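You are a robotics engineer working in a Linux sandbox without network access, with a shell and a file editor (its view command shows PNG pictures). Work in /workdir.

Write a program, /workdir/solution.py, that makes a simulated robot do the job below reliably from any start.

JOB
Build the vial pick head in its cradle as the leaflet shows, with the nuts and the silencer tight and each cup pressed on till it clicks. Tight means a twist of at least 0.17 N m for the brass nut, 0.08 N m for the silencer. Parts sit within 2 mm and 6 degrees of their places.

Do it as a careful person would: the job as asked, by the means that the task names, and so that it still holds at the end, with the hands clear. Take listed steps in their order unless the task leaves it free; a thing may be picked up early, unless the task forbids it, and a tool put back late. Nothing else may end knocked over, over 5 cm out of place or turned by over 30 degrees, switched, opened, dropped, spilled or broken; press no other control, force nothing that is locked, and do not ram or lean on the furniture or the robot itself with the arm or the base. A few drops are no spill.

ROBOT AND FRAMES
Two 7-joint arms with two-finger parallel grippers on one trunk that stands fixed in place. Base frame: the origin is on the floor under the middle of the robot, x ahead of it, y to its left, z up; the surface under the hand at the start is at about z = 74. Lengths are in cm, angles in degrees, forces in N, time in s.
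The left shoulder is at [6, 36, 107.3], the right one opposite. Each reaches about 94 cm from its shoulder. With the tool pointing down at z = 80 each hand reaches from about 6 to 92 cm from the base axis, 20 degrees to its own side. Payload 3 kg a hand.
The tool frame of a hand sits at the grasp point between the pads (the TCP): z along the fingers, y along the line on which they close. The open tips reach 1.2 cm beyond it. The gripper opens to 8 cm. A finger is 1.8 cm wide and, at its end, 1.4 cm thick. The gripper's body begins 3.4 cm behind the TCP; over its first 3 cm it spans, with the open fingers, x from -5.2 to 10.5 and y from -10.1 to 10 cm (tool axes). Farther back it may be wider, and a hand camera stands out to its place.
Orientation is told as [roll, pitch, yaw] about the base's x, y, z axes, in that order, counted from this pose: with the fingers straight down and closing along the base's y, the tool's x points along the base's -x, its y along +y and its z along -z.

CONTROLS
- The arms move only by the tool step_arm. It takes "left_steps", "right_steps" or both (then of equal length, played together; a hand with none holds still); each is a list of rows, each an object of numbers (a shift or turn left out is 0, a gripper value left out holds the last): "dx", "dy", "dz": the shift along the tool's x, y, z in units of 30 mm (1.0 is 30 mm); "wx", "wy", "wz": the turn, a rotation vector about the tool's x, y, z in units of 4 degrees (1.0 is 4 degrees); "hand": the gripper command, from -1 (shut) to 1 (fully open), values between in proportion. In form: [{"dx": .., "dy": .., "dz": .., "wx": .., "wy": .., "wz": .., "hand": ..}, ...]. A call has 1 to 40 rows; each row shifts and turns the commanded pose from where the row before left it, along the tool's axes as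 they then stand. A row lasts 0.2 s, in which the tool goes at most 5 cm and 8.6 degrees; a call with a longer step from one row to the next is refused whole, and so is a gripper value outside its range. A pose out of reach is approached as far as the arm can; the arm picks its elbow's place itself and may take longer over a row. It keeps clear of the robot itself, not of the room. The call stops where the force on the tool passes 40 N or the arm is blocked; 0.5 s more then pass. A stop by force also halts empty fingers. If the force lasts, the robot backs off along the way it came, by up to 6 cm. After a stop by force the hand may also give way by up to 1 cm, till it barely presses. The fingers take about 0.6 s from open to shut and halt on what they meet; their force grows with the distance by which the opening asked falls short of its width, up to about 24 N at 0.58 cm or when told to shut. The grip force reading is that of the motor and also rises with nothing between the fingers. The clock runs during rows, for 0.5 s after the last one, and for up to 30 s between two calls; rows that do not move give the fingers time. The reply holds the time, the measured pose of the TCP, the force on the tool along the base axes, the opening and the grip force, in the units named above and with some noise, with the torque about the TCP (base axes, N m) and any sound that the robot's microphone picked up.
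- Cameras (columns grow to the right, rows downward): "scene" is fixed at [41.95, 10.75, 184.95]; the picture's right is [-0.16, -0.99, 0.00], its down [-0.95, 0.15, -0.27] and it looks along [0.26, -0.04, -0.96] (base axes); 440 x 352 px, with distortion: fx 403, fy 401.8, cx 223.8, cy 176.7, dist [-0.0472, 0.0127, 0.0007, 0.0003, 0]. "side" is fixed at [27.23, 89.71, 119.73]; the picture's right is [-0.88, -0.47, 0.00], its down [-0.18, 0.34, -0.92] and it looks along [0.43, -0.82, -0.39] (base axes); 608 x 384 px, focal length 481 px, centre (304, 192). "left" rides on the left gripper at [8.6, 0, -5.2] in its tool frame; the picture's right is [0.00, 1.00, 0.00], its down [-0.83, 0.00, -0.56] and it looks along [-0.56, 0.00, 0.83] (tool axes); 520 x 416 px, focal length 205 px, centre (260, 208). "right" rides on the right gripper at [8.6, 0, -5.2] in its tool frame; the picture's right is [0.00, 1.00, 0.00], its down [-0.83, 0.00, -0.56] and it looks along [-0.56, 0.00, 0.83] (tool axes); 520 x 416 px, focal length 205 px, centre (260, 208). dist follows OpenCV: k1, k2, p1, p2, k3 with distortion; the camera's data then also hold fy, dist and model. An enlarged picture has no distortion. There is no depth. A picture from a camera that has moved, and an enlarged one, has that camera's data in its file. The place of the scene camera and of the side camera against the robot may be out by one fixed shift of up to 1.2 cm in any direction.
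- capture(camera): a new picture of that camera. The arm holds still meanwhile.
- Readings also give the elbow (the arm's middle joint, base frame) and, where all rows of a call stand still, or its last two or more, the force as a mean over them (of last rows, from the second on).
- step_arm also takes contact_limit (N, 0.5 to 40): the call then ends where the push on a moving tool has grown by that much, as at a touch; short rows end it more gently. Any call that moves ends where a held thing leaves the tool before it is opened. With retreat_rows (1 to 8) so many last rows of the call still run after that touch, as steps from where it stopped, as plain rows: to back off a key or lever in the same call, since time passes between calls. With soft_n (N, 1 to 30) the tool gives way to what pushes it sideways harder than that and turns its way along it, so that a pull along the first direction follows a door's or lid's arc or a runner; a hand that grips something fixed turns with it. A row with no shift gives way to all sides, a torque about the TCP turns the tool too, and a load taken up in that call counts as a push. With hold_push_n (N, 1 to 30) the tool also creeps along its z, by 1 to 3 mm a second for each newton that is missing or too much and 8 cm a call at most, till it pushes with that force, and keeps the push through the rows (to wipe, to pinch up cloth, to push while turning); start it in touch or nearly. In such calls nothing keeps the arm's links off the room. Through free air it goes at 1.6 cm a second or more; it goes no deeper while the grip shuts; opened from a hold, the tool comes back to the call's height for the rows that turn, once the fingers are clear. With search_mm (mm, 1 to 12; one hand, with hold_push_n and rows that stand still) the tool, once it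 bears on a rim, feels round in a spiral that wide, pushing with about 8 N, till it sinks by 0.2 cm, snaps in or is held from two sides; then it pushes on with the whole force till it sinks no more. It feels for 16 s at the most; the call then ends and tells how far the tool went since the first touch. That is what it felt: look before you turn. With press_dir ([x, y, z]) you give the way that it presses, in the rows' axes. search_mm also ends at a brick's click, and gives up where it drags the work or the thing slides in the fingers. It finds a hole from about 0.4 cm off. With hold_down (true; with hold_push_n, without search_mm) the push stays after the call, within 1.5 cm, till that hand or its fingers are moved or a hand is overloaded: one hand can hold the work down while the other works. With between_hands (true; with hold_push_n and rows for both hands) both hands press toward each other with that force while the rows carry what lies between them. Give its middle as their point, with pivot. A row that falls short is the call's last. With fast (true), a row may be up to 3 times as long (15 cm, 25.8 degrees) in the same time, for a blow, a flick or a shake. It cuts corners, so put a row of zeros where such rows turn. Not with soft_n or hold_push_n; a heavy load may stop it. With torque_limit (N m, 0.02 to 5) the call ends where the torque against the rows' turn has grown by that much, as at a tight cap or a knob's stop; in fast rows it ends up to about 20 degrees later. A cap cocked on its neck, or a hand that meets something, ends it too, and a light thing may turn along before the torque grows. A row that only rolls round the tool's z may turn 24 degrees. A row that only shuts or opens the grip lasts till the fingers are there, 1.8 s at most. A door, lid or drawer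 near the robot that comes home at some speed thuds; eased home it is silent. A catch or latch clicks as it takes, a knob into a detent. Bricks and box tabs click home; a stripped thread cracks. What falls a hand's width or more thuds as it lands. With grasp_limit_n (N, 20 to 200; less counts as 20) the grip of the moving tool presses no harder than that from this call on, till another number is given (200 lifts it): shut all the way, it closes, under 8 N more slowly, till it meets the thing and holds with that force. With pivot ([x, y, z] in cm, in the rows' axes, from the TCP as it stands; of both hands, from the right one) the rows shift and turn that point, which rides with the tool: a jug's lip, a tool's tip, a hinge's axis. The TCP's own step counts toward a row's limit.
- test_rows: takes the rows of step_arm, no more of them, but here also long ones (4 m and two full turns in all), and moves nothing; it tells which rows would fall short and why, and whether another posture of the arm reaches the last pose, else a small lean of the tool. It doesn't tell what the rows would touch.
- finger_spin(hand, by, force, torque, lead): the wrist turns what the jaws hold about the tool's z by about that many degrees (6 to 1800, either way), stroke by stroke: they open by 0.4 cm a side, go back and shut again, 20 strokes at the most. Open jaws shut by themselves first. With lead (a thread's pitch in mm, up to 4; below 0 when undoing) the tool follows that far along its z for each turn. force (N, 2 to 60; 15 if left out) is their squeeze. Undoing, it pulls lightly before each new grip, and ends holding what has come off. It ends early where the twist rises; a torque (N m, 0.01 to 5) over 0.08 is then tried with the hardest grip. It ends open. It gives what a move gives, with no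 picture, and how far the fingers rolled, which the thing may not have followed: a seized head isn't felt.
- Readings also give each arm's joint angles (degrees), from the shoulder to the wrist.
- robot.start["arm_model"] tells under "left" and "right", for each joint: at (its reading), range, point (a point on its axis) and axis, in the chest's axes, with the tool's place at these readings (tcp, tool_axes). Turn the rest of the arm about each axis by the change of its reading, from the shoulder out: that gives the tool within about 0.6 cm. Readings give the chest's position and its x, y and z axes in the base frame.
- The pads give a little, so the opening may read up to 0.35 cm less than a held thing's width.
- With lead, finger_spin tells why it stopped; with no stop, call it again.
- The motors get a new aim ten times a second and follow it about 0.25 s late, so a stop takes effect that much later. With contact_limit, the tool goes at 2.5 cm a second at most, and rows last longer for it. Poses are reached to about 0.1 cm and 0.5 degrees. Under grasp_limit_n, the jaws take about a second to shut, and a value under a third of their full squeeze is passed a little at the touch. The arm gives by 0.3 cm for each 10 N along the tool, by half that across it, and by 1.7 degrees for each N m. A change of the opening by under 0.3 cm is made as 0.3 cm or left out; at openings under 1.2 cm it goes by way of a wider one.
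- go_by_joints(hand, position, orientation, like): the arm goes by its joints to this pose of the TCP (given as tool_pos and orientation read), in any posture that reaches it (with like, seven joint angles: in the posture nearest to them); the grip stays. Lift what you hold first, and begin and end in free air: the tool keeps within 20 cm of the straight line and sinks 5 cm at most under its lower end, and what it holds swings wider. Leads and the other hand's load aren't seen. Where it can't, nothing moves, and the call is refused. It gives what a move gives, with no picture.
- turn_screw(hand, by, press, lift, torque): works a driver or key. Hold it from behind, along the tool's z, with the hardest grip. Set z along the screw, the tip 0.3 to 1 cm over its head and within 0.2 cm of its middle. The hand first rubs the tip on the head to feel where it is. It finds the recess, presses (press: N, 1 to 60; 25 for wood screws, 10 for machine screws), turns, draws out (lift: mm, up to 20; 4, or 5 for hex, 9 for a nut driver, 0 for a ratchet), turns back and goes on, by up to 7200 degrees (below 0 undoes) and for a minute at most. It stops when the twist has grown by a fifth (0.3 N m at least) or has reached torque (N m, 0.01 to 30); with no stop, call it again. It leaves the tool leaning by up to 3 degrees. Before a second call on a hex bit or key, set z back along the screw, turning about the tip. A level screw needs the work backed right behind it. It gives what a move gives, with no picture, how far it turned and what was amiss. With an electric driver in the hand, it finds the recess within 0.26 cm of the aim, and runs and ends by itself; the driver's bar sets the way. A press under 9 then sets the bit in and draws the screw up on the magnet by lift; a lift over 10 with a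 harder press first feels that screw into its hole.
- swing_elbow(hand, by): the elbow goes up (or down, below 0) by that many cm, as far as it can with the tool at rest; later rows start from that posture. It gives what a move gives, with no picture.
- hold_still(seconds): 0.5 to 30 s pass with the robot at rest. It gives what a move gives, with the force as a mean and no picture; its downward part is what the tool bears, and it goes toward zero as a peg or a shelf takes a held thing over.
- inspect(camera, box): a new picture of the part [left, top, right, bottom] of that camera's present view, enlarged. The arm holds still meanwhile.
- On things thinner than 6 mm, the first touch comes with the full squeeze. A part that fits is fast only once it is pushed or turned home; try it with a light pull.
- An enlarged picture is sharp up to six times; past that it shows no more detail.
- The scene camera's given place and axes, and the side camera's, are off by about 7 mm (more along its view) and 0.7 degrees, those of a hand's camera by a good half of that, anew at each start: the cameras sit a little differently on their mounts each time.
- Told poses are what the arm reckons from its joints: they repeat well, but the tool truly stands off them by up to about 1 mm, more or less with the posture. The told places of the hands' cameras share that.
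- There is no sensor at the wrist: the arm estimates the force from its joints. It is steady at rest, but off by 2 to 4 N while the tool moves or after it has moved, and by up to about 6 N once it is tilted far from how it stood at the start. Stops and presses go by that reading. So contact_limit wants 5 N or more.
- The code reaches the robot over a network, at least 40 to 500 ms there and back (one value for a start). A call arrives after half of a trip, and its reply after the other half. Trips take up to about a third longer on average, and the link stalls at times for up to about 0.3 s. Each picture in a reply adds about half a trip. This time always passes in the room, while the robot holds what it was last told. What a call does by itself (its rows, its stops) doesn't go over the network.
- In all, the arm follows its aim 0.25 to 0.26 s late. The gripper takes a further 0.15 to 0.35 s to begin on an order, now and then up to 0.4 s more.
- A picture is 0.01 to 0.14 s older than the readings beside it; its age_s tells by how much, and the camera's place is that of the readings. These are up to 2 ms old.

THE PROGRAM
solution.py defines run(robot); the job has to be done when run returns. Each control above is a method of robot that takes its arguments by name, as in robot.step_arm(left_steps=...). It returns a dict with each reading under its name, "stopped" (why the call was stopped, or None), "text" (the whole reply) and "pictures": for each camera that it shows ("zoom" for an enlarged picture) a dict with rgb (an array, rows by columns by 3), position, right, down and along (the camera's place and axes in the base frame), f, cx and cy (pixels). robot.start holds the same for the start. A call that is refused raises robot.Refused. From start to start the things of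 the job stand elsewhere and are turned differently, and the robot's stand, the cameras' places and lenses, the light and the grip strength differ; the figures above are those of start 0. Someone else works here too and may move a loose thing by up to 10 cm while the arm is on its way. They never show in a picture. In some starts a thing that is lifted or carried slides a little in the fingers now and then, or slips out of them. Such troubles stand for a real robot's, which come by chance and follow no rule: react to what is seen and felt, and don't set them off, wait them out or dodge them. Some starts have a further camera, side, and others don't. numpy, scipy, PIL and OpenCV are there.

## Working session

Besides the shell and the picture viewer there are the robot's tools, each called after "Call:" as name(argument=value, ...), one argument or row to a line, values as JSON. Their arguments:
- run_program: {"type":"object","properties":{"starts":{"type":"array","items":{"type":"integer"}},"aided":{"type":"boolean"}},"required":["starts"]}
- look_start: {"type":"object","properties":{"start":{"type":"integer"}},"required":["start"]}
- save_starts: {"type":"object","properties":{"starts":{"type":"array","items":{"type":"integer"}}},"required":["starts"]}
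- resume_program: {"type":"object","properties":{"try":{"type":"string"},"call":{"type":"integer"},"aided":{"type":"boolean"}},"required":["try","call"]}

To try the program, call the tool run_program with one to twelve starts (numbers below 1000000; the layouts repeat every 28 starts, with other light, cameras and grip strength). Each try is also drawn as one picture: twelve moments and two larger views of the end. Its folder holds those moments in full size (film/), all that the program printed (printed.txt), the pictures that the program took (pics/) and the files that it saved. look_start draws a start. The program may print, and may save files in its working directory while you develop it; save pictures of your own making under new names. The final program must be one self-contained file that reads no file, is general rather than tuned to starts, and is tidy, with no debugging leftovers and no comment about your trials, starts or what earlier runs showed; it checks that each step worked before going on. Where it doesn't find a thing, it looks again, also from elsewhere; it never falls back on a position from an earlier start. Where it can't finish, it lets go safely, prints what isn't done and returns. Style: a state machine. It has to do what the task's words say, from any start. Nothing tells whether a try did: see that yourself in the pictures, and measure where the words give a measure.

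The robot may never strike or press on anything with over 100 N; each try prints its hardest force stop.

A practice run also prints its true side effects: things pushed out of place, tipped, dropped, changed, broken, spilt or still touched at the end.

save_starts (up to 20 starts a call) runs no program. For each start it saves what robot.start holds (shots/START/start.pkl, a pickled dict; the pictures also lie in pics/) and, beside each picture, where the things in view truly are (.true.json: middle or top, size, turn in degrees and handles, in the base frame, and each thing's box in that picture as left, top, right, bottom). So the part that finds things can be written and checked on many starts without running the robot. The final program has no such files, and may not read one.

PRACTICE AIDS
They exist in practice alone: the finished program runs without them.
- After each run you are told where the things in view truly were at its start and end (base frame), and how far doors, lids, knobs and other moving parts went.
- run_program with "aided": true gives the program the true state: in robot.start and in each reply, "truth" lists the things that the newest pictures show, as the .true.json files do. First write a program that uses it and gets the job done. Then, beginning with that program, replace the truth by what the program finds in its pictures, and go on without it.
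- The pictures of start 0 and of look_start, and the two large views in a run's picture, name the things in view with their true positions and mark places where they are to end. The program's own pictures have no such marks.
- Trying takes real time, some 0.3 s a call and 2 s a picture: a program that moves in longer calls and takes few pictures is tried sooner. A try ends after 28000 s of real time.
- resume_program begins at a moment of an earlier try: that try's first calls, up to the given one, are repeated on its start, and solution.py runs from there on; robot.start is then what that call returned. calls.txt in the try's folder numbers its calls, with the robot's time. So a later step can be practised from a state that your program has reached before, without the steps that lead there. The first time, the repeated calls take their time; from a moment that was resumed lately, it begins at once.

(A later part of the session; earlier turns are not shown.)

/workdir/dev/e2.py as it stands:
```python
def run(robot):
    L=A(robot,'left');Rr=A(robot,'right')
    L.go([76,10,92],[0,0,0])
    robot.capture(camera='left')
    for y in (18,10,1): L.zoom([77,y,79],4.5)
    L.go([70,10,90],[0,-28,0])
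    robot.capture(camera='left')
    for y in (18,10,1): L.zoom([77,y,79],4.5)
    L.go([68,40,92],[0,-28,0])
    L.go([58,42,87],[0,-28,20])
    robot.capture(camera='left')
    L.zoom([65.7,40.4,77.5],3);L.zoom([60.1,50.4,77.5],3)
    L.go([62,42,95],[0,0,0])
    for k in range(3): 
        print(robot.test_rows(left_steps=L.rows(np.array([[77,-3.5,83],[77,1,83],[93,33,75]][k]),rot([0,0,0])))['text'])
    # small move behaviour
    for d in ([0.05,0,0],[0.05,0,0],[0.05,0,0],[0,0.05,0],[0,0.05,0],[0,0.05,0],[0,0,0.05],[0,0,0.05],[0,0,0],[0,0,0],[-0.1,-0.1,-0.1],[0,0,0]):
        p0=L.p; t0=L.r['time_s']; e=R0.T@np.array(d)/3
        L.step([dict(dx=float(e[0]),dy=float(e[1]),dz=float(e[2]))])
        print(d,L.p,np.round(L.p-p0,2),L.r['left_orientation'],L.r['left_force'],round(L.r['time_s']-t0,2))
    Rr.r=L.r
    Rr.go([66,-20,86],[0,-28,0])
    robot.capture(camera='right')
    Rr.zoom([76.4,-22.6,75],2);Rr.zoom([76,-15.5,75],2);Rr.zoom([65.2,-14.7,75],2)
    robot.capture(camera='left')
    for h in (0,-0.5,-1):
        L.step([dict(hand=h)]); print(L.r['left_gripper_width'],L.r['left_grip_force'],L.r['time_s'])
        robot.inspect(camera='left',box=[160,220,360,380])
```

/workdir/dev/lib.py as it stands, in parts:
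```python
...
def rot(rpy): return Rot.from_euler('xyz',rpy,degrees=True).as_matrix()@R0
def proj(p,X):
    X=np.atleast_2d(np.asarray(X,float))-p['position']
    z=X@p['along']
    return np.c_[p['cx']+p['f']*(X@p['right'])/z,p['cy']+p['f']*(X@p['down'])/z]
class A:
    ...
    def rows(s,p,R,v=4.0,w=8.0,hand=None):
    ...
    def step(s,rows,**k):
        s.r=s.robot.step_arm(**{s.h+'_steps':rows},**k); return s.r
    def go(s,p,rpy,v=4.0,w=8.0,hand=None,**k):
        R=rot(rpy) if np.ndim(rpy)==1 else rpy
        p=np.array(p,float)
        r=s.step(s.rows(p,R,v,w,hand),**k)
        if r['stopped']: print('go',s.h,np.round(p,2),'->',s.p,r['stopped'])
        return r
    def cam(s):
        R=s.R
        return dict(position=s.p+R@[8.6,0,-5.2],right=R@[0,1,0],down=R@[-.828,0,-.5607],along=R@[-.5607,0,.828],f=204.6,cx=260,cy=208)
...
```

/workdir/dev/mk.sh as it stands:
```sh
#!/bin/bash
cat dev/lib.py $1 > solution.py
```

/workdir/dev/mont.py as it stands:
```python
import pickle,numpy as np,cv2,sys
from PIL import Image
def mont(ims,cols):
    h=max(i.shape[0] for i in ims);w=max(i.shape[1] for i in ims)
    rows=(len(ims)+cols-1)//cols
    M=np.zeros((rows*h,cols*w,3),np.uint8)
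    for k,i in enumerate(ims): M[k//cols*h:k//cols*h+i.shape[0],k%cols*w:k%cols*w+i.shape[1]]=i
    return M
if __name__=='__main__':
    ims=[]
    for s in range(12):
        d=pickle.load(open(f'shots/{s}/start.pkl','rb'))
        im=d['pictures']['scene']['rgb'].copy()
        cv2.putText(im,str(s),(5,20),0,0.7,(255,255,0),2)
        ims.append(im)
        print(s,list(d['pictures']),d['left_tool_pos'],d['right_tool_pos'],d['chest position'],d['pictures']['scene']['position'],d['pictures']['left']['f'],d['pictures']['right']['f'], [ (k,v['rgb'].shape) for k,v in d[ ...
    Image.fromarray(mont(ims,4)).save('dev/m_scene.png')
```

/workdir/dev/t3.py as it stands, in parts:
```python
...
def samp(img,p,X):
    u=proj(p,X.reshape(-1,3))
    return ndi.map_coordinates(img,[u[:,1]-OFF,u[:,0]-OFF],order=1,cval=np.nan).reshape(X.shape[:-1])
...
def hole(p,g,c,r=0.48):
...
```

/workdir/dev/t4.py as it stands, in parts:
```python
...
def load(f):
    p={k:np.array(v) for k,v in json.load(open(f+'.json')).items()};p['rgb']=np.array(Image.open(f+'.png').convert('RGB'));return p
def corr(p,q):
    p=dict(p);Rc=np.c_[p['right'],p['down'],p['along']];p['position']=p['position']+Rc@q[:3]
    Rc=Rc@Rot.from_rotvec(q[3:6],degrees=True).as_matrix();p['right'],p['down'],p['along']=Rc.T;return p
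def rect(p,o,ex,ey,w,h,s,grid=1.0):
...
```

View /workdir/dev/m.png

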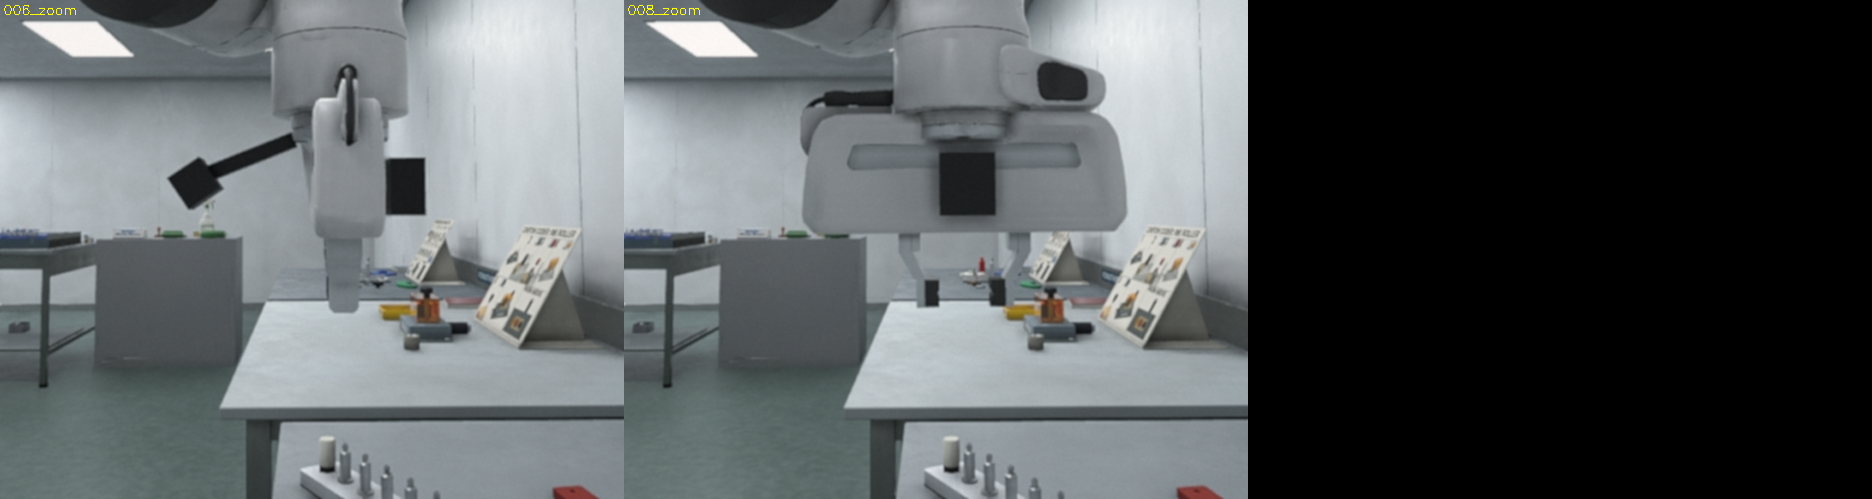

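```bash
cd /workdir
cat > dev/t7.py <<'E'
import sys;sys.path.insert(0,'dev')
from t4 import *
ims=[]
for st,q in((7,[0.209,-0.064,-0.256,0.51,-0.032,-0.199]),(8,[0.512,-0.025,0.7,0.084,-0.631,-0.37])):
    L=pickle.load(open(f'runs/006_start{st}/log.pkl','rb'))
    p=corr([e['pic'] for e in L if e['tag']=='survey'][0],np.array(q))
    im=p['rgb'].astype(float)
    y=(im[...,0]+im[...,1])/2-im[...,2];m=((y/(im.sum(2)/3+10)>0.5)&(im[...,1]>0.55*im[...,0])).astype(np.uint8)
    n,lab,s_,ce=cv2.connectedComponentsWithStats(m)
    for k in range(1,n):
        if s_[k,4]<60: continue
        r=p['along']+p['right']*(ce[k,0]+.5-260)/p['f']+p['down']*(ce[k,1]+.5-208)/p['f'];X=p['position']+r*(75.15-p['position'][2])/r[2]
        print(st,X.round(2),np.hypot(X[0]-6,X[1]+36).round(2))
    ims.append(rect(p,[84,-4,74],[0,-1,0],[1,0,0],18,15,25,2))
Image.fromarray(mont(ims,2)).save('dev/m.png')
E
python3 dev/t7.py
cat > dev/e5.py <<'E'
def run(robot):
    L=A(robot,'left');Rr=A(robot,'right')
    L.go([55,45,100],[0,0,0]);Rr.r=L.r
    az=15
    Rr.go([72,-20,95],[0,0,az+90]);print(Rr.r['text'])
    Rr.go([72,-20,95],[0,0,az+180]);print(Rr.p,Rr.r['right_orientation'],Rr.r['right_joint angles'])
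    for th in (30,40,45,50):
        R=Rot.from_euler('z',az,degrees=True).as_matrix()@Rot.from_euler('y',-th,degrees=True).as_matrix()@rot([0,0,180])
        Rr.go([76,-18,88],R);print(Rr.p,Rr.r['right_orientation'],Rr.r['right_joint angles'])
        for d in (88,89,90):
            p=np.array([6+d*np.cos(np.radians(az)),-36+d*np.sin(np.radians(az)),75.8])
            print(th,d,robot.test_rows(right_steps=Rr.rows(p,R))['text'][:170])
    r=robot.capture(camera='right');print([(t['name'],t['centre']) for t in r['truth']['things']] if 'things' in r['truth'] else r['truth'])
E
dev/mk.sh dev/e5.py
```

```text
7 [ 63.21 -21.47  75.15] 59.02
7 [ 75.77 -14.61  75.15] 72.97
7 [ 85.17 -18.72  75.15] 81.04
7 [88.16 -3.3  75.15] 88.43
7 [143.59 -24.07  75.15] 138.11
8 [65.69 -1.68 75.15] 68.85
8 [ 79.61 -24.23  75.15] 74.55
8 [ 90.34 -11.03  75.15] 87.95
8 [99.15 27.79 75.15] 112.9
8 [137.42  19.65  75.15] 142.72
```

View /workdir/dev/m.png

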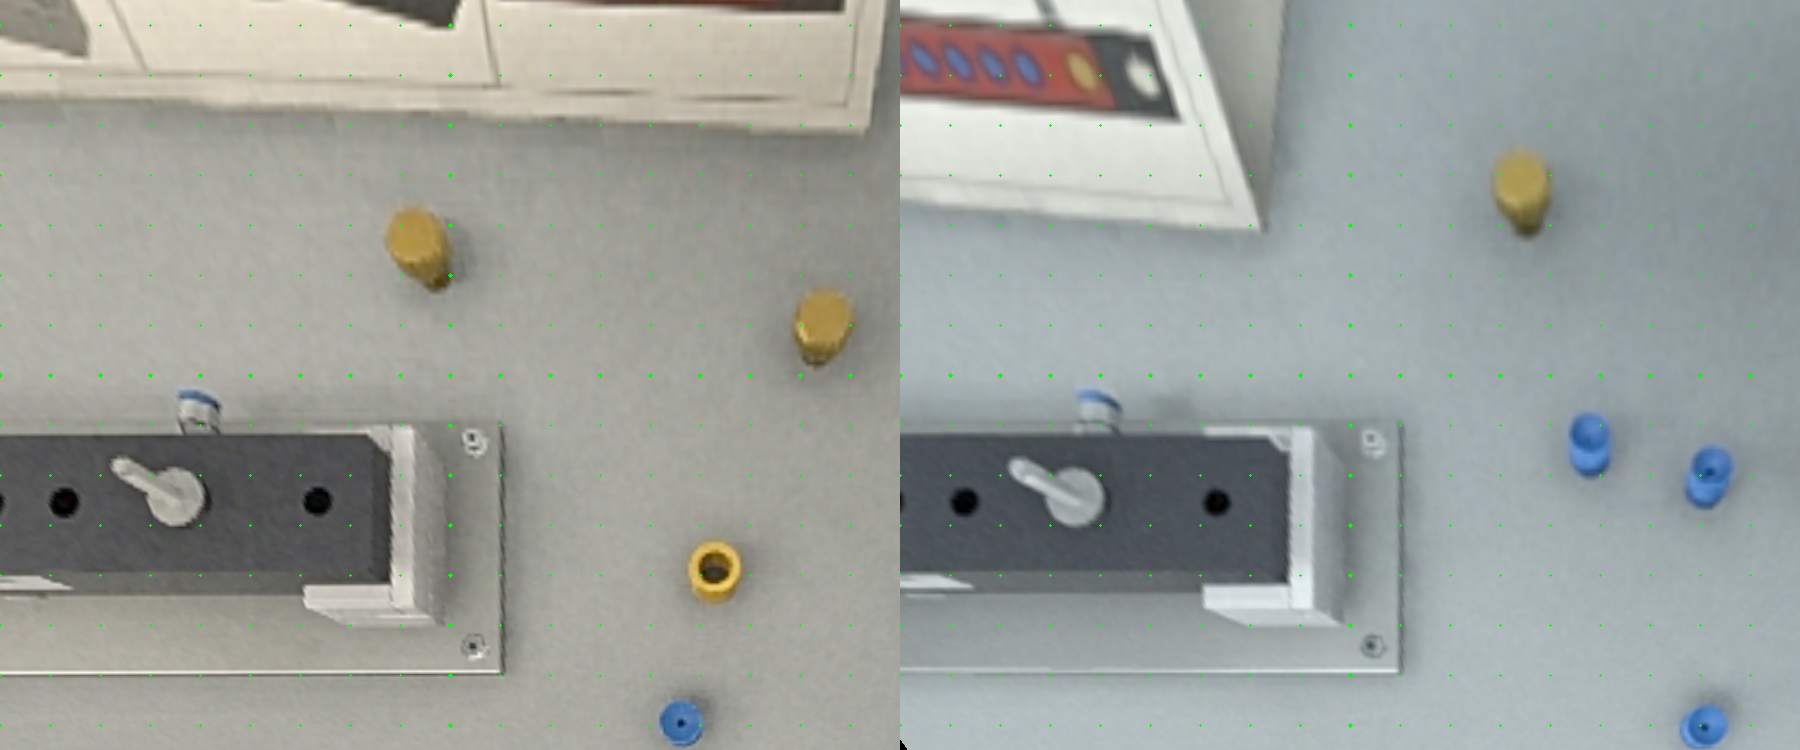

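Call:
run_program(
  starts=[8],
  aided=true,
)

```text
start 8: the program ran to its end; ended at 15 s after 20 calls; force stops 0; side effects: none; picture: runs/008_start8/film.png
truly, at the start (base frame, cm): red keeper plate middle [80.7, 43.1, 74.5], turned -76.0 degrees; cup stem middle [63.1, 44.2, 77.1], turned -55.0 degrees; yellow spacer middle [65.7, -1.7, 74.9], turned -83.0 degrees; cup stem middle [65.3, 41.1, 77.1], turned -55.0 degrees; yellow spacer middle [58.5, -5.3, 74.9], turned -91.0 degrees; cup stem middle [67.5, 38.0, 77.1], turned -55.0 degrees; yellow spacer middle [61.6, -14.7, 74.9], turned -107.0 degrees; cup stem middle [69.7, 34.9, 77.1], turned -55.0 degrees; yellow spacer middle [61.1, -19.6, 74.9], turned -77.0 degrees; cup stem middle [71.9, 31.8, 77.1], turned -55.0 degrees; yellow spacer middle [60.7, -27.9, 74.9], turned -118.0 degrees; silencer middle [60.9, 47.3, 77.1], turned -55.0 degrees; suction cup middle [60.1, -10.4, 75.0], turned -117.0 degrees; suction cup middle [80.7, -13.7, 75.0], turned -54.0 degrees; suction cup middle [69.8, -18.1, 75.0], turned -122.0 degrees; suction cup middle [69.1, -26.4, 75.0], turned -102.0 degrees
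truly, at the end (base frame, cm): red keeper plate middle [80.7, 43.1, 74.5], turned -76.0 degrees; cup stem middle [63.1, 44.2, 77.1], turned -55.0 degrees; yellow spacer middle [65.7, -1.7, 74.9], turned -83.0 degrees; cup stem middle [65.3, 41.1, 77.1], turned -55.0 degrees; yellow spacer middle [58.5, -5.3, 74.9], turned -91.0 degrees; cup stem middle [67.5, 38.0, 77.1], turned -55.0 degrees; yellow spacer middle [61.6, -14.7, 74.9], turned -107.0 degrees; cup stem middle [69.7, 34.9, 77.1], turned -55.0 degrees; yellow spacer middle [61.1, -19.6, 74.9], turned -77.0 degrees; cup stem middle [71.9, 31.8, 77.1], turned -55.0 degrees; yellow spacer middle [60.7, -27.9, 74.9], turned -118.0 degrees; silencer middle [60.9, 47.3, 77.1], turned -55.0 degrees; suction cup middle [60.1, -10.4, 75.0], turned -117.0 degrees; suction cup middle [80.7, -13.7, 75.0], turned -54.0 degrees; suction cup middle [69.8, -18.1, 75.0], turned -122.0 degrees; suction cup middle [69.1, -26.4, 75.0], turned -102.0 degrees
egrees; no clear posture reaches the last pose from here)
[ 76.   -18.01  88.01] [-0.2, 49.9, -164.9] [26.8, 42.9, -19.8, 111.7, -25.6, -26.2, -148.4]
50 88 every row is in reach
50 89 every row is in reach
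50 90 right hand would fall short: row 6 (row 6: the arm is stretched; short by 1.1 cm and 0.0 degrees; no clear posture reaches the last pose from here)
[{'name': 'red keeper plate', 'centre': [80.7, 43.1, 74.5], 'size': [20.8, 3.4, 1.0], 'yaw': -76.0, 'tilt': 0, 'foot_top_z': [74.0, 75.0]}, {'name': 'cup stem', 'centre': [63.1, 44.2, 77.1], 'size': [1.8, 1.8, 5.4], 'yaw': -55.0, 'tilt': 0, 'foot_top_z': [74.4, 79.8]}, {'name': 'yellow spacer', 'centre': [65.7, -1.7, 74.9], 'size': [1.9, 1.9, 1.8], 'yaw': -83.0, 'tilt': 0, 'foot_top_z': [74.0, 75.8]}, {'name': 'cup stem', 'centre': [65.3, 41.1, 77.1], 'size': [1.8, 1.8, 5.4], 'yaw': -55.0, 'tilt': 0, 'foot_top_z': [74.4, 79.8]}, {'name': 'yellow spacer', 'centre': [58.5, -5.3, 74.9], 'size': [1.9, 1.9, 1.8], 'yaw': -91.0, 'tilt': 0, 'foot_top_z': [74.0, 75.8]}, {'name': 'cup stem', 'centre': [67.5, 38.0, 77.1], 'size': [1.8, 1.8, 5.4], 'yaw': -55.0, 'tilt': 0, 'foot_top_z': [74.4, 79.8]}, {'name': 'yellow spacer', 'centre': [61.6, -14.7, 74.9], 'size': [1.9, 1.9, 1.8], 'yaw': -107.0, 'tilt': 0, 'foot_top_z': [74.0, 75.8]}, {'name': 'cup stem', 'centre': [69.7, 34.9, 77.1], 'size': [1.8, 1.8, 5.4], 'yaw': -55.0, 'tilt': 0, 'foot_top_z': [74.4, 79.8]}, {'name': 'yellow spacer', 'centre': [61.1, -19.6, 74.9], 'size': [1.9, 1.9, 1.8], 'yaw': -77.0, 'tilt': 0, 'foot_top_z': [74.0, 75.8]}, {'name': 'cup stem', 'centre': [71.9, 31.8, 77.1], 'size': [1.8, 1.8, 5.4], 'yaw': -55.0, 'tilt': 0, 'foot_top_z': [74.4, 79.8]}, {'name': 'yellow spacer', 'centre': [60.7, -27.9, 74.9], 'size': [1.9, 1.9, 1.8], 'yaw': -118.0, 'tilt': 0, 'foot_top_z': [74.0, 75.8]}, {'name': 'silencer', 'centre': [60.9, 47.3, 77.1], 'size': [2.0, 2.0, 4.3], 'yaw': -55.0, 'tilt': 0, 'foot_top_z': [75.0, 79.3]}, {'name': 'suction cup', 'centre': [60.1, -10.4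, 75.0], 'size': [1.6, 1.6, 2.0], 'yaw': -117.0, 'tilt': 0, 'foot_top_z': [74.0, 76.1]}, {'name': 'suction cup', 'centre': [80.7, -13.7, 75.0], 'size': [1.6, 1.6, 2.0], 'yaw': -54.0, 'tilt': 0, 'foot_top_z': [74.0, 76.1]}, {'name': 'suction cup', 'centre': [69.8, -18.1, 75.0], 'size': [1.6, 1.6, 2.0], 'yaw': -122.0, 'tilt': 0, 'foot_top_z': [74.0, 76.1]}, {'name': 'suction cup', 'centre': [69.1, -26.4, 75.0], 'size': [1.6, 1.6, 2.0], 'yaw': -102.0, 'tilt': 0, 'foot_top_z': [74.0, 76.1]}]
```

```bash
cd /workdir
df -h /workdir | tail -1
cat > dev/e6.py <<'E'
LOG=[]
def log(tag,a,r,cam='zoom'):
    a.r=a.robot.hold_still(seconds=0.5)
    LOG.append(dict(tag=tag,hand=a.h,pic=r['pictures'][cam],last={k:v for k,v in a.r.items() if k not in('pictures','truth')}))
def holes(a,tag):
    a.r=a.robot.hold_still(seconds=0.5)
    c=a.cam();u=proj(c,[[77+dx,y,78.6] for dx in(-2,2) for y in(19,-3.5)])
    lo=np.maximum(u.min(0),0);hi=np.minimum(u.max(0),[520,416])
    log(tag,a,a.robot.inspect(camera=a.h,box=[int(lo[0]),int(lo[1]),int(hi[0]),int(hi[1])]))
def fingers(a):
    for h in (1,0.2,-0.75):
        a.step([dict(hand=h)])
        log('fing',a,a.robot.inspect(camera=a.h,box={1:[135,220,385,416],0.2:[165,230,355,382],-0.75:[195,250,325,354]}[h]))
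    a.step([dict(hand=1)])
def run(robot):
    L=A(robot,'left');Rr=A(robot,'right')
    Rr.go([50,-40,100],[0,0,0]);L.r=Rr.r
    for p,o in [([76,9,99],[0,0,0]),([76,9,90],[0,0,0]),([76,9,90],[0,0,60]),([76,9,90],[0,0,-60]),([76,9,90],[0,0,-120]),([76,9,90],[0,0,0]),([70,15,90],[0,0,0]),([70,3,88],[0,0,0]),([76,9,88],[0,-25,0]),([72,9,90],[0,15,0])]:
        L.go(p,o); holes(L,'holes')
    L.go([58,12,90],[0,0,0]); L.go([58,12,84],[0,0,0]);fingers(L)
    L.go([58,12,92],[0,0,0]);L.go([50,45,98],[0,0,0])
    Rr.r=L.r
    for p,o in [([72,0,99],[0,0,30]),([72,0,90],[0,0,30]),([72,0,90],[0,0,-20]),([72,0,90],[0,0,90]),([72,0,90],[0,0,150]),([72,0,90],[0,0,45]),([66,5,90],[0,0,45]),([74,-6,88],[0,0,45]),([74,6,88],[0,-25,25])]:
        Rr.go(p,o); holes(Rr,'holes')
    Rr.go([60,-30,92],[0,0,0]);Rr.go([58,-38,84],[0,0,0]); fingers(Rr)
    pickle.dump(LOG,open('log.pkl','wb'))
E
dev/mk.sh dev/e6.py
```

```text
/dev/vda        252G  1.6G   80G   2% /
```

Call:
run_program(
  starts=[1,2,3,5,6],
  aided=true,
)

```text
start 1: the program ran to its end; ended at 109 s after 103 calls; force stops 0; side effects: none; picture: runs/009_start1/film.png
truly, at the start (base frame, cm): red keeper plate middle [85.2, 43.5, 74.5], turned -61.0 degrees; cup stem middle [67.8, 48.6, 77.1], turned -106.0 degrees; yellow spacer middle [61.5, 0.1, 74.9], turned -112.0 degrees; cup stem middle [66.8, 45.0, 77.1], turned -106.0 degrees; yellow spacer middle [74.8, -20.0, 74.9], turned -92.0 degrees; cup stem middle [65.7, 41.3, 77.1], turned -106.0 degrees; yellow spacer middle [61.8, -13.3, 74.9], turned -102.0 degrees; cup stem middle [64.7, 37.7, 77.1], turned -106.0 degrees; yellow spacer middle [59.0, -25.4, 74.9], turned -65.0 degrees; cup stem middle [63.6, 34.0, 77.1],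 turned -106.0 degrees; yellow spacer middle [64.9, -28.3, 74.9], turned -103.0 degrees; silencer middle [68.9, 52.3, 77.1], turned -106.0 degrees; suction cup middle [65.7, -13.5, 75.0], turned -96.0 degrees; suction cup middle [58.0, -16.5, 75.0], turned -69.0 degrees; suction cup middle [66.3, -17.9, 75.0], turned -65.0 degrees; suction cup middle [70.5, -28.2, 75.0], turned -100.0 degrees
truly, at the end (base frame, cm): red keeper plate middle [85.2, 43.5, 74.5], turned -61.0 degrees; cup stem middle [67.8, 48.6, 77.1], turned -106.0 degrees; yellow spacer middle [61.5, 0.1, 74.9], turned -112.0 degrees; cup stem middle [66.8, 45.0, 77.1], turned -106.0 degrees; yellow spacer middle [74.8, -20.0, 74.9], turned -92.0 degrees; cup stem middle [65.7, 41.3, 77.1], turned -106.0 degrees; yellow spacer middle [61.8, -13.3, 74.9], turned -102.0 degrees; cup stem middle [64.7, 37.7, 77.1], turned -106.0 degrees; yellow spacer middle [59.0, -25.4, 74.9], turned -65.0 degrees; cup stem middle [63.6, 34.0, 77.1], turned -106.0 degrees; yellow spacer middle [64.9, -28.3, 74.9], turned -103.0 degrees; silencer middle [68.9, 52.3, 77.1], turned -106.0 degrees; suction cup middle [65.7, -13.5, 75.0], turned -96.0 degrees; suction cup middle [58.0, -16.5, 75.0], turned -69.0 degrees; suction cup middle [66.3, -17.9, 75.0], turned -65.0 degrees; suction cup middle [70.5, -28.2, 75.0], turned -100.0 degrees

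start 2: the program ran to its end; ended at 136 s after 103 calls; force stops 0; side effects: none; picture: runs/009_start2/film.png
truly, at the start (base frame, cm): red keeper plate middle [91.9, 39.1, 74.5], turned -75.0 degrees; cup stem middle [61.4, 47.8, 77.1], turned -86.0 degrees; yellow spacer middle [65.7, 0.4, 74.9], turned -107.0 degrees; cup stem middle [61.6, 44.0, 77.1], turned -86.0 degrees; yellow spacer middle [74.8, -20.4, 74.9], turned -71.0 degrees; cup stem middle [61.9, 40.2, 77.1], turned -86.0 degrees; yellow spacer middle [64.7, -12.6, 74.9], turned -87.0 degrees; cup stem middle [62.2, 36.4, 77.1], turned -86.0 degrees; yellow spacer middle [63.8, -26.9, 74.9], turned -77.0 degrees; cup stem middle [62.4, 32.6, 77.1], turned -86.0 degrees; yellow spacer middle [60.4, -35.0, 74.9], turned -67.0 degrees; silencer middle [61.1, 51.6, 77.1], turned -86.0 degrees; suction cup middle [59.7, -6.0, 75.0], turned -76.0 degrees; suction cup middle [59.7, -17.7, 75.0], turned -60.0 degrees; suction cup middle [65.8, -22.2, 75.0], turned -75.0 degrees; suction cup middle [73.5, -25.4, 75.0], turned -108.0 degrees
truly, at the end (base frame, cm): red keeper plate middle [91.9, 39.1, 74.5], turned -75.0 degrees; cup stem middle [61.4, 47.8, 77.1], turned -86.0 degrees; yellow spacer middle [65.7, 0.4, 74.9], turned -107.0 degrees; cup stem middle [61.6, 44.0, 77.1], turned -86.0 degrees; yellow spacer middle [74.8, -20.4, 74.9], turned -71.0 degrees; cup stem middle [61.9, 40.2, 77.1], turned -86.0 degrees; yellow spacer middle [64.7, -12.6, 74.9], turned -87.0 degrees; cup stem middle [62.2, 36.4, 77.1], turned -86.0 degrees; yellow spacer middle [63.8, -26.9, 74.9], turned -77.0 degrees; cup stem middle [62.4, 32.6, 77.1], turned -86.0 degrees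; yellow spacer middle [60.4, -35.0, 74.9], turned -67.0 degrees; silencer middle [61.1, 51.6, 77.1], turned -86.0 degrees; suction cup middle [59.7, -6.0, 75.0], turned -76.0 degrees; suction cup middle [59.7, -17.7, 75.0], turned -60.0 degrees; suction cup middle [65.8, -22.2, 75.0], turned -75.0 degrees; suction cup middle [73.5, -25.4, 75.0], turned -108.0 degrees

start 3: the program ran to its end; ended at 127 s after 103 calls; force stops 0; side effects: none; picture: runs/009_start3/film.png
truly, at the start (base frame, cm): red keeper plate middle [86.8, 43.2, 74.5], turned -89.0 degrees; cup stem middle [66.2, 43.2, 77.1], turned -69.0 degrees; yellow spacer middle [60.9, -3.6, 74.9], turned -69.0 degrees; cup stem middle [67.5, 39.6, 77.1], turned -69.0 degrees; yellow spacer middle [59.0, -18.5, 74.9], turned -99.0 degrees; cup stem middle [68.9, 36.1, 77.1], turned -69.0 degrees; yellow spacer middle [61.0, -10.5, 74.9], turned -127.0 degrees; cup stem middle [70.2, 32.5, 77.1], turned -69.0 degrees; yellow spacer middle [73.7, -13.6, 74.9], turned -91.0 degrees; cup stem middle [71.5, 29.0, 77.1], turned -69.0 degrees; yellow spacer middle [64.3, -34.9, 74.9], turned -58.0 degrees; silencer middle [64.8, 46.7, 77.1], turned -69.0 degrees; suction cup middle [66.9, -9.3, 75.0], turned -84.0 degrees; suction cup middle [71.9, -10.0, 75.0], turned -86.0 degrees; suction cup middle [75.3, -27.0, 75.0], turned -97.0 degrees; suction cup middle [64.2, -27.6, 75.0], turned -103.0 degrees
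truly, at the end (base frame, cm): red keeper plate middle [86.8, 43.2, 74.5], turned -89.0 degrees; cup stem middle [66.2, 43.2, 77.1], turned -69.0 degrees; yellow spacer middle [60.9, -3.6, 74.9], turned -69.0 degrees; cup stem middle [67.5, 39.6, 77.1], turned -69.0 degrees; yellow spacer middle [59.0, -18.5, 74.9], turned -99.0 degrees; cup stem middle [68.9, 36.1, 77.1], turned -69.0 degrees; yellow spacer middle [61.0, -10.5, 74.9], turned -127.0 degrees; cup stem middle [70.2, 32.5, 77.1], turned -69.0 degrees; yellow spacer middle [73.7, -13.6, 74.9], turned -91.0 degrees; cup stem middle [71.5, 29.0, 77.1], turned -69.0 degrees; yellow spacer middle [64.3, -34.9, 74.9], turned -58.0 degrees; silencer middle [64.8, 46.7, 77.1], turned -69.0 degrees; suction cup middle [66.9, -9.3, 75.0], turned -84.0 degrees; suction cup middle [71.9, -10.0, 75.0], turned -86.0 degrees; suction cup middle [75.3, -27.0, 75.0], turned -97.0 degrees; suction cup middle [64.2, -27.6, 75.0], turned -103.0 degrees

start 5: the program ran to its end; ended at 126 s after 103 calls; force stops 0; side effects: none; picture: runs/009_start5/film.png
truly, at the start (base frame, cm): red keeper plate middle [89.8, 39.4, 74.5], turned -63.0 degrees; cup stem middle [67.4, 46.9, 77.1], turned -70.0 degrees; yellow spacer middle [66.5, 1.2, 74.9], turned -122.0 degrees; cup stem middle [68.7, 43.4, 77.1], turned -70.0 degrees; yellow spacer middle [75.1, -14.6, 74.9], turned -74.0 degrees; cup stem middle [70.0, 39.8, 77.1], turned -70.0 degrees; yellow spacer middle [74.4, -20.8, 74.9], turned -89.0 degrees; cup stem middle [71.3, 36.2, 77.1], turned -70.0 degrees; yellow spacer middle [60.5, -27.7, 74.9], turned -88.0 degrees; cup stem middle [72.6, 32.7, 77.1], turned -70.0 degrees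; yellow spacer middle [56.8, -33.8, 74.9], turned -91.0 degrees; silencer middle [66.0, 50.5, 77.1], turned -70.0 degrees; suction cup middle [67.8, -4.4, 75.0], turned -72.0 degrees; suction cup middle [67.5, -14.8, 75.0], turned -97.0 degrees; suction cup middle [65.5, -9.1, 75.0], turned -52.0 degrees; suction cup middle [68.7, -27.2, 75.0], turned -111.0 degrees
truly, at the end (base frame, cm): red keeper plate middle [89.8, 39.4, 74.5], turned -63.0 degrees; cup stem middle [67.4, 46.9, 77.1], turned -70.0 degrees; yellow spacer middle [66.5, 1.2, 74.9], turned -122.0 degrees; cup stem middle [68.7, 43.4, 77.1], turned -70.0 degrees; yellow spacer middle [75.1, -14.6, 74.9], turned -74.0 degrees; cup stem middle [70.0, 39.8, 77.1], turned -70.0 degrees; yellow spacer middle [74.4, -20.8, 74.9], turned -89.0 degrees; cup stem middle [71.3, 36.2, 77.1], turned -70.0 degrees; yellow spacer middle [60.5, -27.7, 74.9], turned -88.0 degrees; cup stem middle [72.6, 32.7, 77.1], turned -70.0 degrees; yellow spacer middle [56.8, -33.8, 74.9], turned -91.0 degrees; silencer middle [66.0, 50.5, 77.1], turned -70.0 degrees; suction cup middle [67.8, -4.4, 75.0], turned -72.0 degrees; suction cup middle [67.5, -14.8, 75.0], turned -97.0 degrees; suction cup middle [65.5, -9.1, 75.0], turned -52.0 degrees; suction cup middle [68.7, -27.2, 75.0], turned -111.0 degrees

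start 6: the program ran to its end; ended at 113 s after 103 calls; force stops 0; side effects: none; picture: runs/009_start6/film.png
truly, at the start (base frame, cm): red keeper plate middle [76.9, 39.0, 74.5], turned -90.0 degrees; cup stem middle [67.1, 47.8, 77.1], turned -88.0 degrees; yellow spacer middle [58.3, 0.5, 74.9], turned -64.0 degrees; cup stem middle [67.2, 44.0, 77.1], turned -88.0 degrees; yellow spacer middle [57.8, -4.5, 74.9], turned -63.0 degrees; cup stem middle [67.3, 40.2, 77.1], turned -88.0 degrees; yellow spacer middle [59.9, -21.6, 74.9], turned -83.0 degrees; cup stem middle [67.5, 36.5, 77.1], turned -88.0 degrees; yellow spacer middle [65.2, -26.3, 74.9], turned -119.0 degrees; cup stem middle [67.6, 32.7, 77.1], turned -88.0 degrees; yellow spacer middle [74.9, -23.8, 74.9], turned -129.0 degrees; silencer middle [66.9, 51.6, 77.1], turned -88.0 degrees; suction cup middle [72.3, -12.6, 75.0], turned -71.0 degrees; suction cup middle [78.7, -17.6, 75.0], turned -94.0 degrees; suction cup middle [58.9, -13.4, 75.0], turned -61.0 degrees; suction cup middle [70.4, -25.7, 75.0], turned -104.0 degrees
truly, at the end (base frame, cm): red keeper plate middle [76.9, 39.0, 74.5], turned -90.0 degrees; cup stem middle [67.1, 47.8, 77.1], turned -88.0 degrees; yellow spacer middle [58.3, 0.5, 74.9], turned -64.0 degrees; cup stem middle [67.2, 44.0, 77.1], turned -88.0 degrees; yellow spacer middle [57.8, -4.5, 74.9], turned -63.0 degrees; cup stem middle [67.3, 40.2, 77.1], turned -88.0 degrees; yellow spacer middle [59.9, -21.6, 74.9], turned -83.0 degrees; cup stem middle [67.5, 36.5, 77.1], turned -88.0 degrees; yellow spacer middle [65.2, -26.3, 74.9], turned -119.0 degrees; cup stem middle [67.6, 32.7, 77.1], turned -88.0 degrees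; yellow spacer middle [74.9, -23.8, 74.9], turned -129.0 degrees; silencer middle [66.9, 51.6, 77.1], turned -88.0 degrees; suction cup middle [72.3, -12.6, 75.0], turned -71.0 degrees; suction cup middle [78.7, -17.6, 75.0], turned -94.0 degrees; suction cup middle [58.9, -13.4, 75.0], turned -61.0 degrees; suction cup middle [70.4, -25.7, 75.0], turned -104.0 degrees
```

```bash
cd /workdir; cat > dev/t8.py <<'E'
import pickle,numpy as np,cv2,sys
sys.path.insert(0,'dev')
from lib import *
from t3 import hole
from mont import *
from scipy.optimize import least_squares
np.set_printoptions(precision=3,suppress=True,linewidth=200)
RM=np.array([[0,1,0],[-.8269,0,-.5623],[-.5623,0,.8269]]).T;TM=np.array([8.63,0,-5.15])
out={};ims=[]
for st in (1,2,3,5,6):
    L=pickle.load(open(f'runs/009_start{st}/log.pkl','rb'))
    for h in('left','right'):
        obs=[]
        for k,e in enumerate(L):
            if e['hand']!=h: continue
            if e['tag']=='fing' and st in(1,2):ims.append(e['pic']['rgb'][::2,::2])
            if e['tag']!='holes':continue
            p=e['pic'];g=p['rgb'].astype(np.float32).mean(2)
            for j,y in enumerate([5,2.5,0,-2.5,-5,-13.4]):
                try:o=hole(p,g,np.array([77,12+y,78.6]))
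                except ValueError:o=None
                if o is not None and o[2]<0.02: obs.append((k,j,proj(p,o[0])[0],o[1]))
        for mode in('cam','tool','tool2'):
            def res(q):
                out=[]
                dR=Rot.from_rotvec(q[3:6],degrees=True).as_matrix()
                for k,j,u,r in obs:
                    p=L[k]['pic'];d=L[k]['last']
                    Rc=np.c_[p['right'],p['down'],p['along']];t=p['position']
                    if mode=='tool2': Rc=rot(d[h+'_orientation'])@RM
                    if mode!='cam': t=d[h+'_tool_pos']+Rc@RM.T@TM
                    t=t+Rc@q[:3];Rc=Rc@dR
                    s=[5,2.5,0,-2.5,-5,q[10]][j];a=np.radians(q[9])
                    X=Rc.T@(q[6:9]+s*np.array([-np.sin(a),np.cos(a),0])-t)
                    out+=list((X[:2]/X[2]-(u-[p['cx'],p['cy']])/p['f'])*X[2]*10)
                return np.array(out)
            s=least_squares(res,[0]*6+[77,12,78.6,0,-13.4],loss='soft_l1',f_scale=0.3)
            print(st,h[0],mode[:5].ljust(5),len(obs),s.x,'rms %.3f'%np.sqrt((s.fun**2).mean()),'r %.3f %.3f'%(np.median([o[3] for o in obs if o[1]<5]),np.median([o[3] for o in obs if o[1]==5])))
            out[st,h,mode]=s.x
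pickle.dump(out,open('dev/ba.pkl','wb'))
Image.fromarray(mont(ims,6)).save('dev/m.png')
E
python3 dev/t8.py 2>/dev/null
```

```text
1 l cam   60 [ -0.056   0.155   0.195  -0.134  -0.193  -0.12   77.028  11.897  78.491  -0.051 -13.395] rms 0.075 r 0.499 0.467
1 l tool  60 [ -0.094   0.139   0.165  -0.168  -0.061  -0.187  76.981  11.919  78.564   0.054 -13.407] rms 0.120 r 0.499 0.467
1 l tool2 60 [ -0.112   0.14    0.174  -0.183  -0.008  -0.115  76.992  11.906  78.57    0.02  -13.4  ] rms 0.154 r 0.499 0.467
1 r cam   51 [ -0.148  -0.563  -0.176  -0.049   0.179  -0.028  76.942  11.947  78.541   0.003 -13.402] rms 0.134 r 0.518 0.492
1 r tool  51 [ -0.154  -0.527  -0.204  -0.089   0.186  -0.016  76.99   11.978  78.576  -0.03  -13.388] rms 0.040 r 0.518 0.492
1 r tool2 51 [ -0.153  -0.548  -0.187  -0.1     0.171   0.031  77.015  11.975  78.545  -0.081 -13.395] rms 0.077 r 0.518 0.492
2 l cam   60 [ -0.411   0.017  -0.146   0.33    0.233  -0.21   76.978  11.921  78.553   0.029 -13.388] rms 0.138 r 0.504 0.475
2 l tool  60 [ -0.399  -0.085  -0.148   0.105   0.207  -0.124  77.014  11.971  78.59   -0.065 -13.396] rms 0.072 r 0.504 0.475
2 l tool2 60 [ -0.377  -0.125  -0.142   0.026   0.144  -0.135  76.993  11.979  78.571  -0.049 -13.401] rms 0.073 r 0.504 0.475
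2 r cam   49 [  0.095  -0.206  -0.001   0.18   -0.206   0.14   77.106  11.902  78.528  -0.103 -13.399] rms 0.123 r 0.497 0.477
2 r tool  49 [  0.091  -0.159  -0.064   0.24   -0.113   0.048  77.071  11.877  78.54    0.033 -13.393] rms 0.154 r 0.497 0.477
2 r tool2 49 [  0.08   -0.127  -0.083   0.284  -0.096   0.076  77.054  11.877  78.562   0.047 -13.39 ] rms 0.194 r 0.497 0.477
3 l cam   60 [ -0.182   0.277  -0.334   0.115   0.086   0.036  77.015  12.037  78.511  -0.059 -13.39 ] rms 0.047 r 0.491 0.463
3 l tool  60 [ -0.171   0.229  -0.342  -0.012   0.063   0.066  77.012  11.988  78.572  -0.094 -13.396] rms 0.099 r 0.491 0.463
3 l tool2 60 [ -0.178   0.214  -0.337  -0.028   0.089   0.073  77.001  11.982  78.558  -0.058 -13.401] rms 0.083 r 0.491 0.463
3 r cam   50 [ -0.04   -0.175  -0.156  -0.337  -0.458  -0.206  77.1    11.905  78.625  -0.163 -13.395] rms 0.111 r 0.488 0.471
3 r tool  50 [ -0.032  -0.218  -0.172  -0.396  -0.475  -0.238  77.067  11.949  78.567  -0.152 -13.414] rms 0.168 r 0.488 0.471
3 r tool2 50 [ -0.043  -0.208  -0.186  -0.397  -0.463  -0.224  77.064  11.928  78.581  -0.159 -13.408] rms 0.171 r 0.488 0.471
5 l cam   60 [ -0.205   0.331  -0.611   0.069  -0.228   0.011  76.94   11.873  78.518  -0.149 -13.399] rms 0.088 r 0.490 0.460
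5 l tool  60 [ -0.213   0.332  -0.667  -0.016  -0.206   0.089  76.978  11.841  78.619  -0.214 -13.398] rms 0.107 r 0.490 0.460
5 l tool2 60 [ -0.22    0.309  -0.66   -0.066  -0.189   0.022  76.974  11.841  78.613  -0.193 -13.397] rms 0.102 r 0.490 0.460
5 r cam   48 [ -0.336  -0.171  -0.963   0.051  -0.423  -0.064  77.055  12.013  78.654   0.082 -13.401] rms 0.085 r 0.489 0.463
5 r tool  48 [ -0.299  -0.216  -0.984  -0.034  -0.525  -0.003  77.041  12.002  78.617  -0.023 -13.413] rms 0.073 r 0.489 0.463
5 r tool2 48 [ -0.325  -0.249  -0.987  -0.147  -0.47   -0.031  77.037  11.998  78.633  -0.031 -13.413] rms 0.118 r 0.489 0.463
6 l cam   60 [ -0.359   0.237   0.325  -0.426  -0.164  -0.383  76.998  11.973  78.507  -0.115 -13.388] rms 0.110 r 0.512 0.479
6 l tool  60 [ -0.38    0.184   0.31   -0.584  -0.136  -0.495  77.006  11.942  78.553   0.011 -13.408] rms 0.058 r 0.512 0.479
6 l tool2 60 [ -0.37    0.192   0.314  -0.583  -0.165  -0.453  77.009  11.943  78.557   0.045 -13.405] rms 0.089 r 0.512 0.479
6 r cam   49 [  0.26   -0.144   0.001   0.107  -0.04    0.184  76.943  12.008  78.552  -0.196 -13.383] rms 0.143 r 0.497 0.478
6 r tool  49 [  0.255  -0.142  -0.016   0.132  -0.029   0.133  76.879  12.033  78.534  -0.125 -13.379] rms 0.144 r 0.497 0.478
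6 r tool2 49 [  0.261  -0.099  -0.049   0.189  -0.044   0.123  76.858  12.043  78.572  -0.03  -13.377] rms 0.167 r 0.497 0.478
```

View /workdir/dev/m.png

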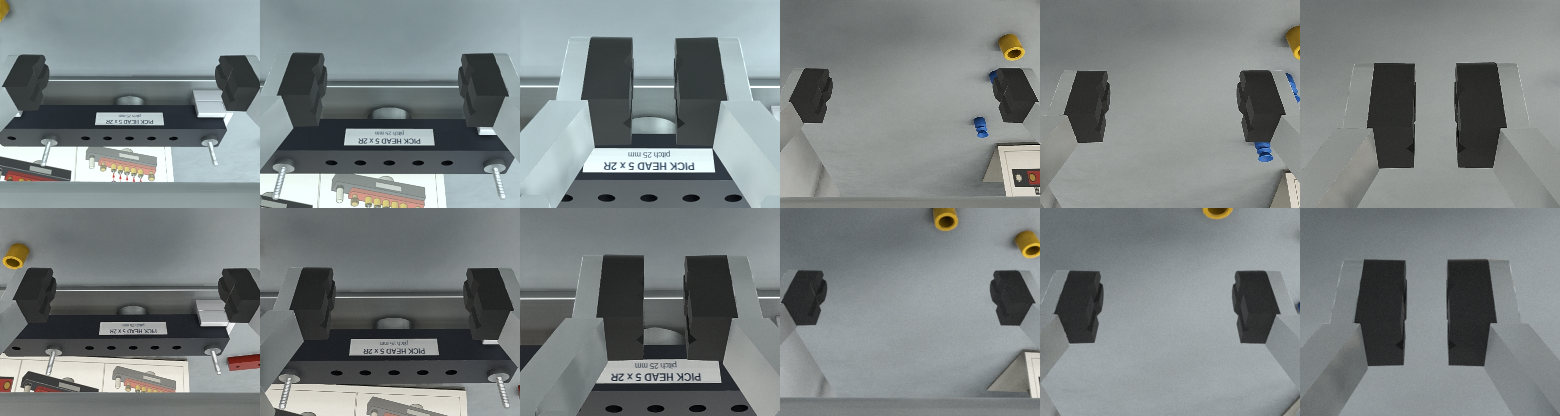

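```bash
cd /workdir; cat > dev/t9.py <<'E'
import pickle,numpy as np,cv2,sys
sys.path.insert(0,'dev')
from t4 import *
from scipy import ndimage as ndi
np.set_printoptions(precision=3,suppress=True,linewidth=200)
RM=np.array([[0,1,0],[-.8269,0,-.5623],[-.5623,0,.8269]]).T;TM=np.array([8.63,0,-5.15])
ba=pickle.load(open('dev/ba.pkl','rb'));ims=[]
def edge(p,g,P,n,sg):
    t=np.arange(-.25,.25,.005);I=samp(g,p,P[:,None]+t[None,:,None]*np.array(n)).mean(0)
    G=np.maximum(sg*ndi.gaussian_filter1d(I,3,order=1),0)**4
    return (G*t).sum()/G.sum()
for st in (1,2,3,5,6):
    L=pickle.load(open(f'runs/009_start{st}/log.pkl','rb'))
    for h in('left','right'):
      line=f'{st} {h[0]}'
      for mode in('tool','cam'):
        F=[e for e in L if e['tag']=='fing' and e['hand']==h]
        for e in (F[2],F[1]):
          p=dict(e['pic']);p['position']=TM;p['right'],p['down'],p['along']=RM.T;p=corr(p,ba[st,h,mode]);w=e['last'][h+'_gripper_width']
          g=p['rgb'].astype(float).mean(2);v=[]
          for s in(-1,1):
            v.append(1.1+edge(p,g,np.array([[.9,s*(w/2+y),1.1] for y in np.linspace(.2,.6,9)]),[0,0,1],1))
            v.append(s*(.77+edge(p,g,np.array([[.9,s*(w/2+.77),z] for z in np.linspace(-.3,.8,9)]),[0,s,0],1)))
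          line+=' | tip %.3f dz %.3f y %.3f half %.3f'%((v[0]+v[2])/2,v[0]-v[2],(v[1]+v[3])/2,(v[3]-v[1])/2)
          if mode=='cam':break
          if st==2 and e is F[2]: ims.append(rect(p,[.9,0,0],[0,1,0],[0,0,-1],2.5,2.2,150,.5))
      print(line)
Image.fromarray(mont(ims,2)).save('dev/m.png')
E
python3 dev/t9.py
```

```text
1 l | tip 1.023 dz 0.010 y -0.013 half 0.942 | tip 1.023 dz 0.005 y -0.012 half 0.936 | tip 1.022 dz 0.012 y 0.001 half 0.937
1 r | tip 0.984 dz -0.013 y 0.008 half 0.936 | tip 0.986 dz -0.014 y 0.010 half 0.922 | tip 1.047 dz -0.013 y 0.015 half 0.939
2 l | tip 0.963 dz 0.011 y -0.013 half 0.944 | tip 0.964 dz 0.018 y -0.014 half 0.935 | tip 0.891 dz 0.009 y -0.018 half 0.933
2 r | tip 0.991 dz -0.013 y -0.023 half 0.942 | tip 0.990 dz -0.009 y -0.019 half 0.930 | tip 1.059 dz -0.011 y -0.040 half 0.941
3 l | tip 1.005 dz 0.012 y 0.002 half 0.947 | tip 1.005 dz 0.012 y -0.003 half 0.935 | tip 0.977 dz 0.010 y -0.004 half 0.941
3 r | tip 1.007 dz -0.018 y 0.042 half 0.948 | tip 1.006 dz -0.028 y 0.045 half 0.940 | tip 0.975 dz -0.017 y 0.034 half 0.942
5 l | tip 0.911 dz 0.006 y -0.030 half 0.938 | tip 0.912 dz 0.019 y -0.031 half 0.933 | tip 0.953 dz 0.004 y -0.021 half 0.934
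5 r | tip 0.958 dz -0.013 y -0.007 half 0.941 | tip 0.957 dz -0.004 y -0.006 half 0.937 | tip 0.932 dz -0.015 y -0.022 half 0.933
6 l | tip 1.024 dz 0.006 y 0.001 half 0.943 | tip 1.025 dz 0.001 y nan half nan | tip 0.998 dz 0.010 y 0.009 half 0.935
6 r | tip 1.018 dz -0.012 y 0.045 half 0.937 | tip 1.016 dz -0.009 y 0.046 half 0.932 | tip 1.022 dz -0.010 y 0.046 half 0.935
```

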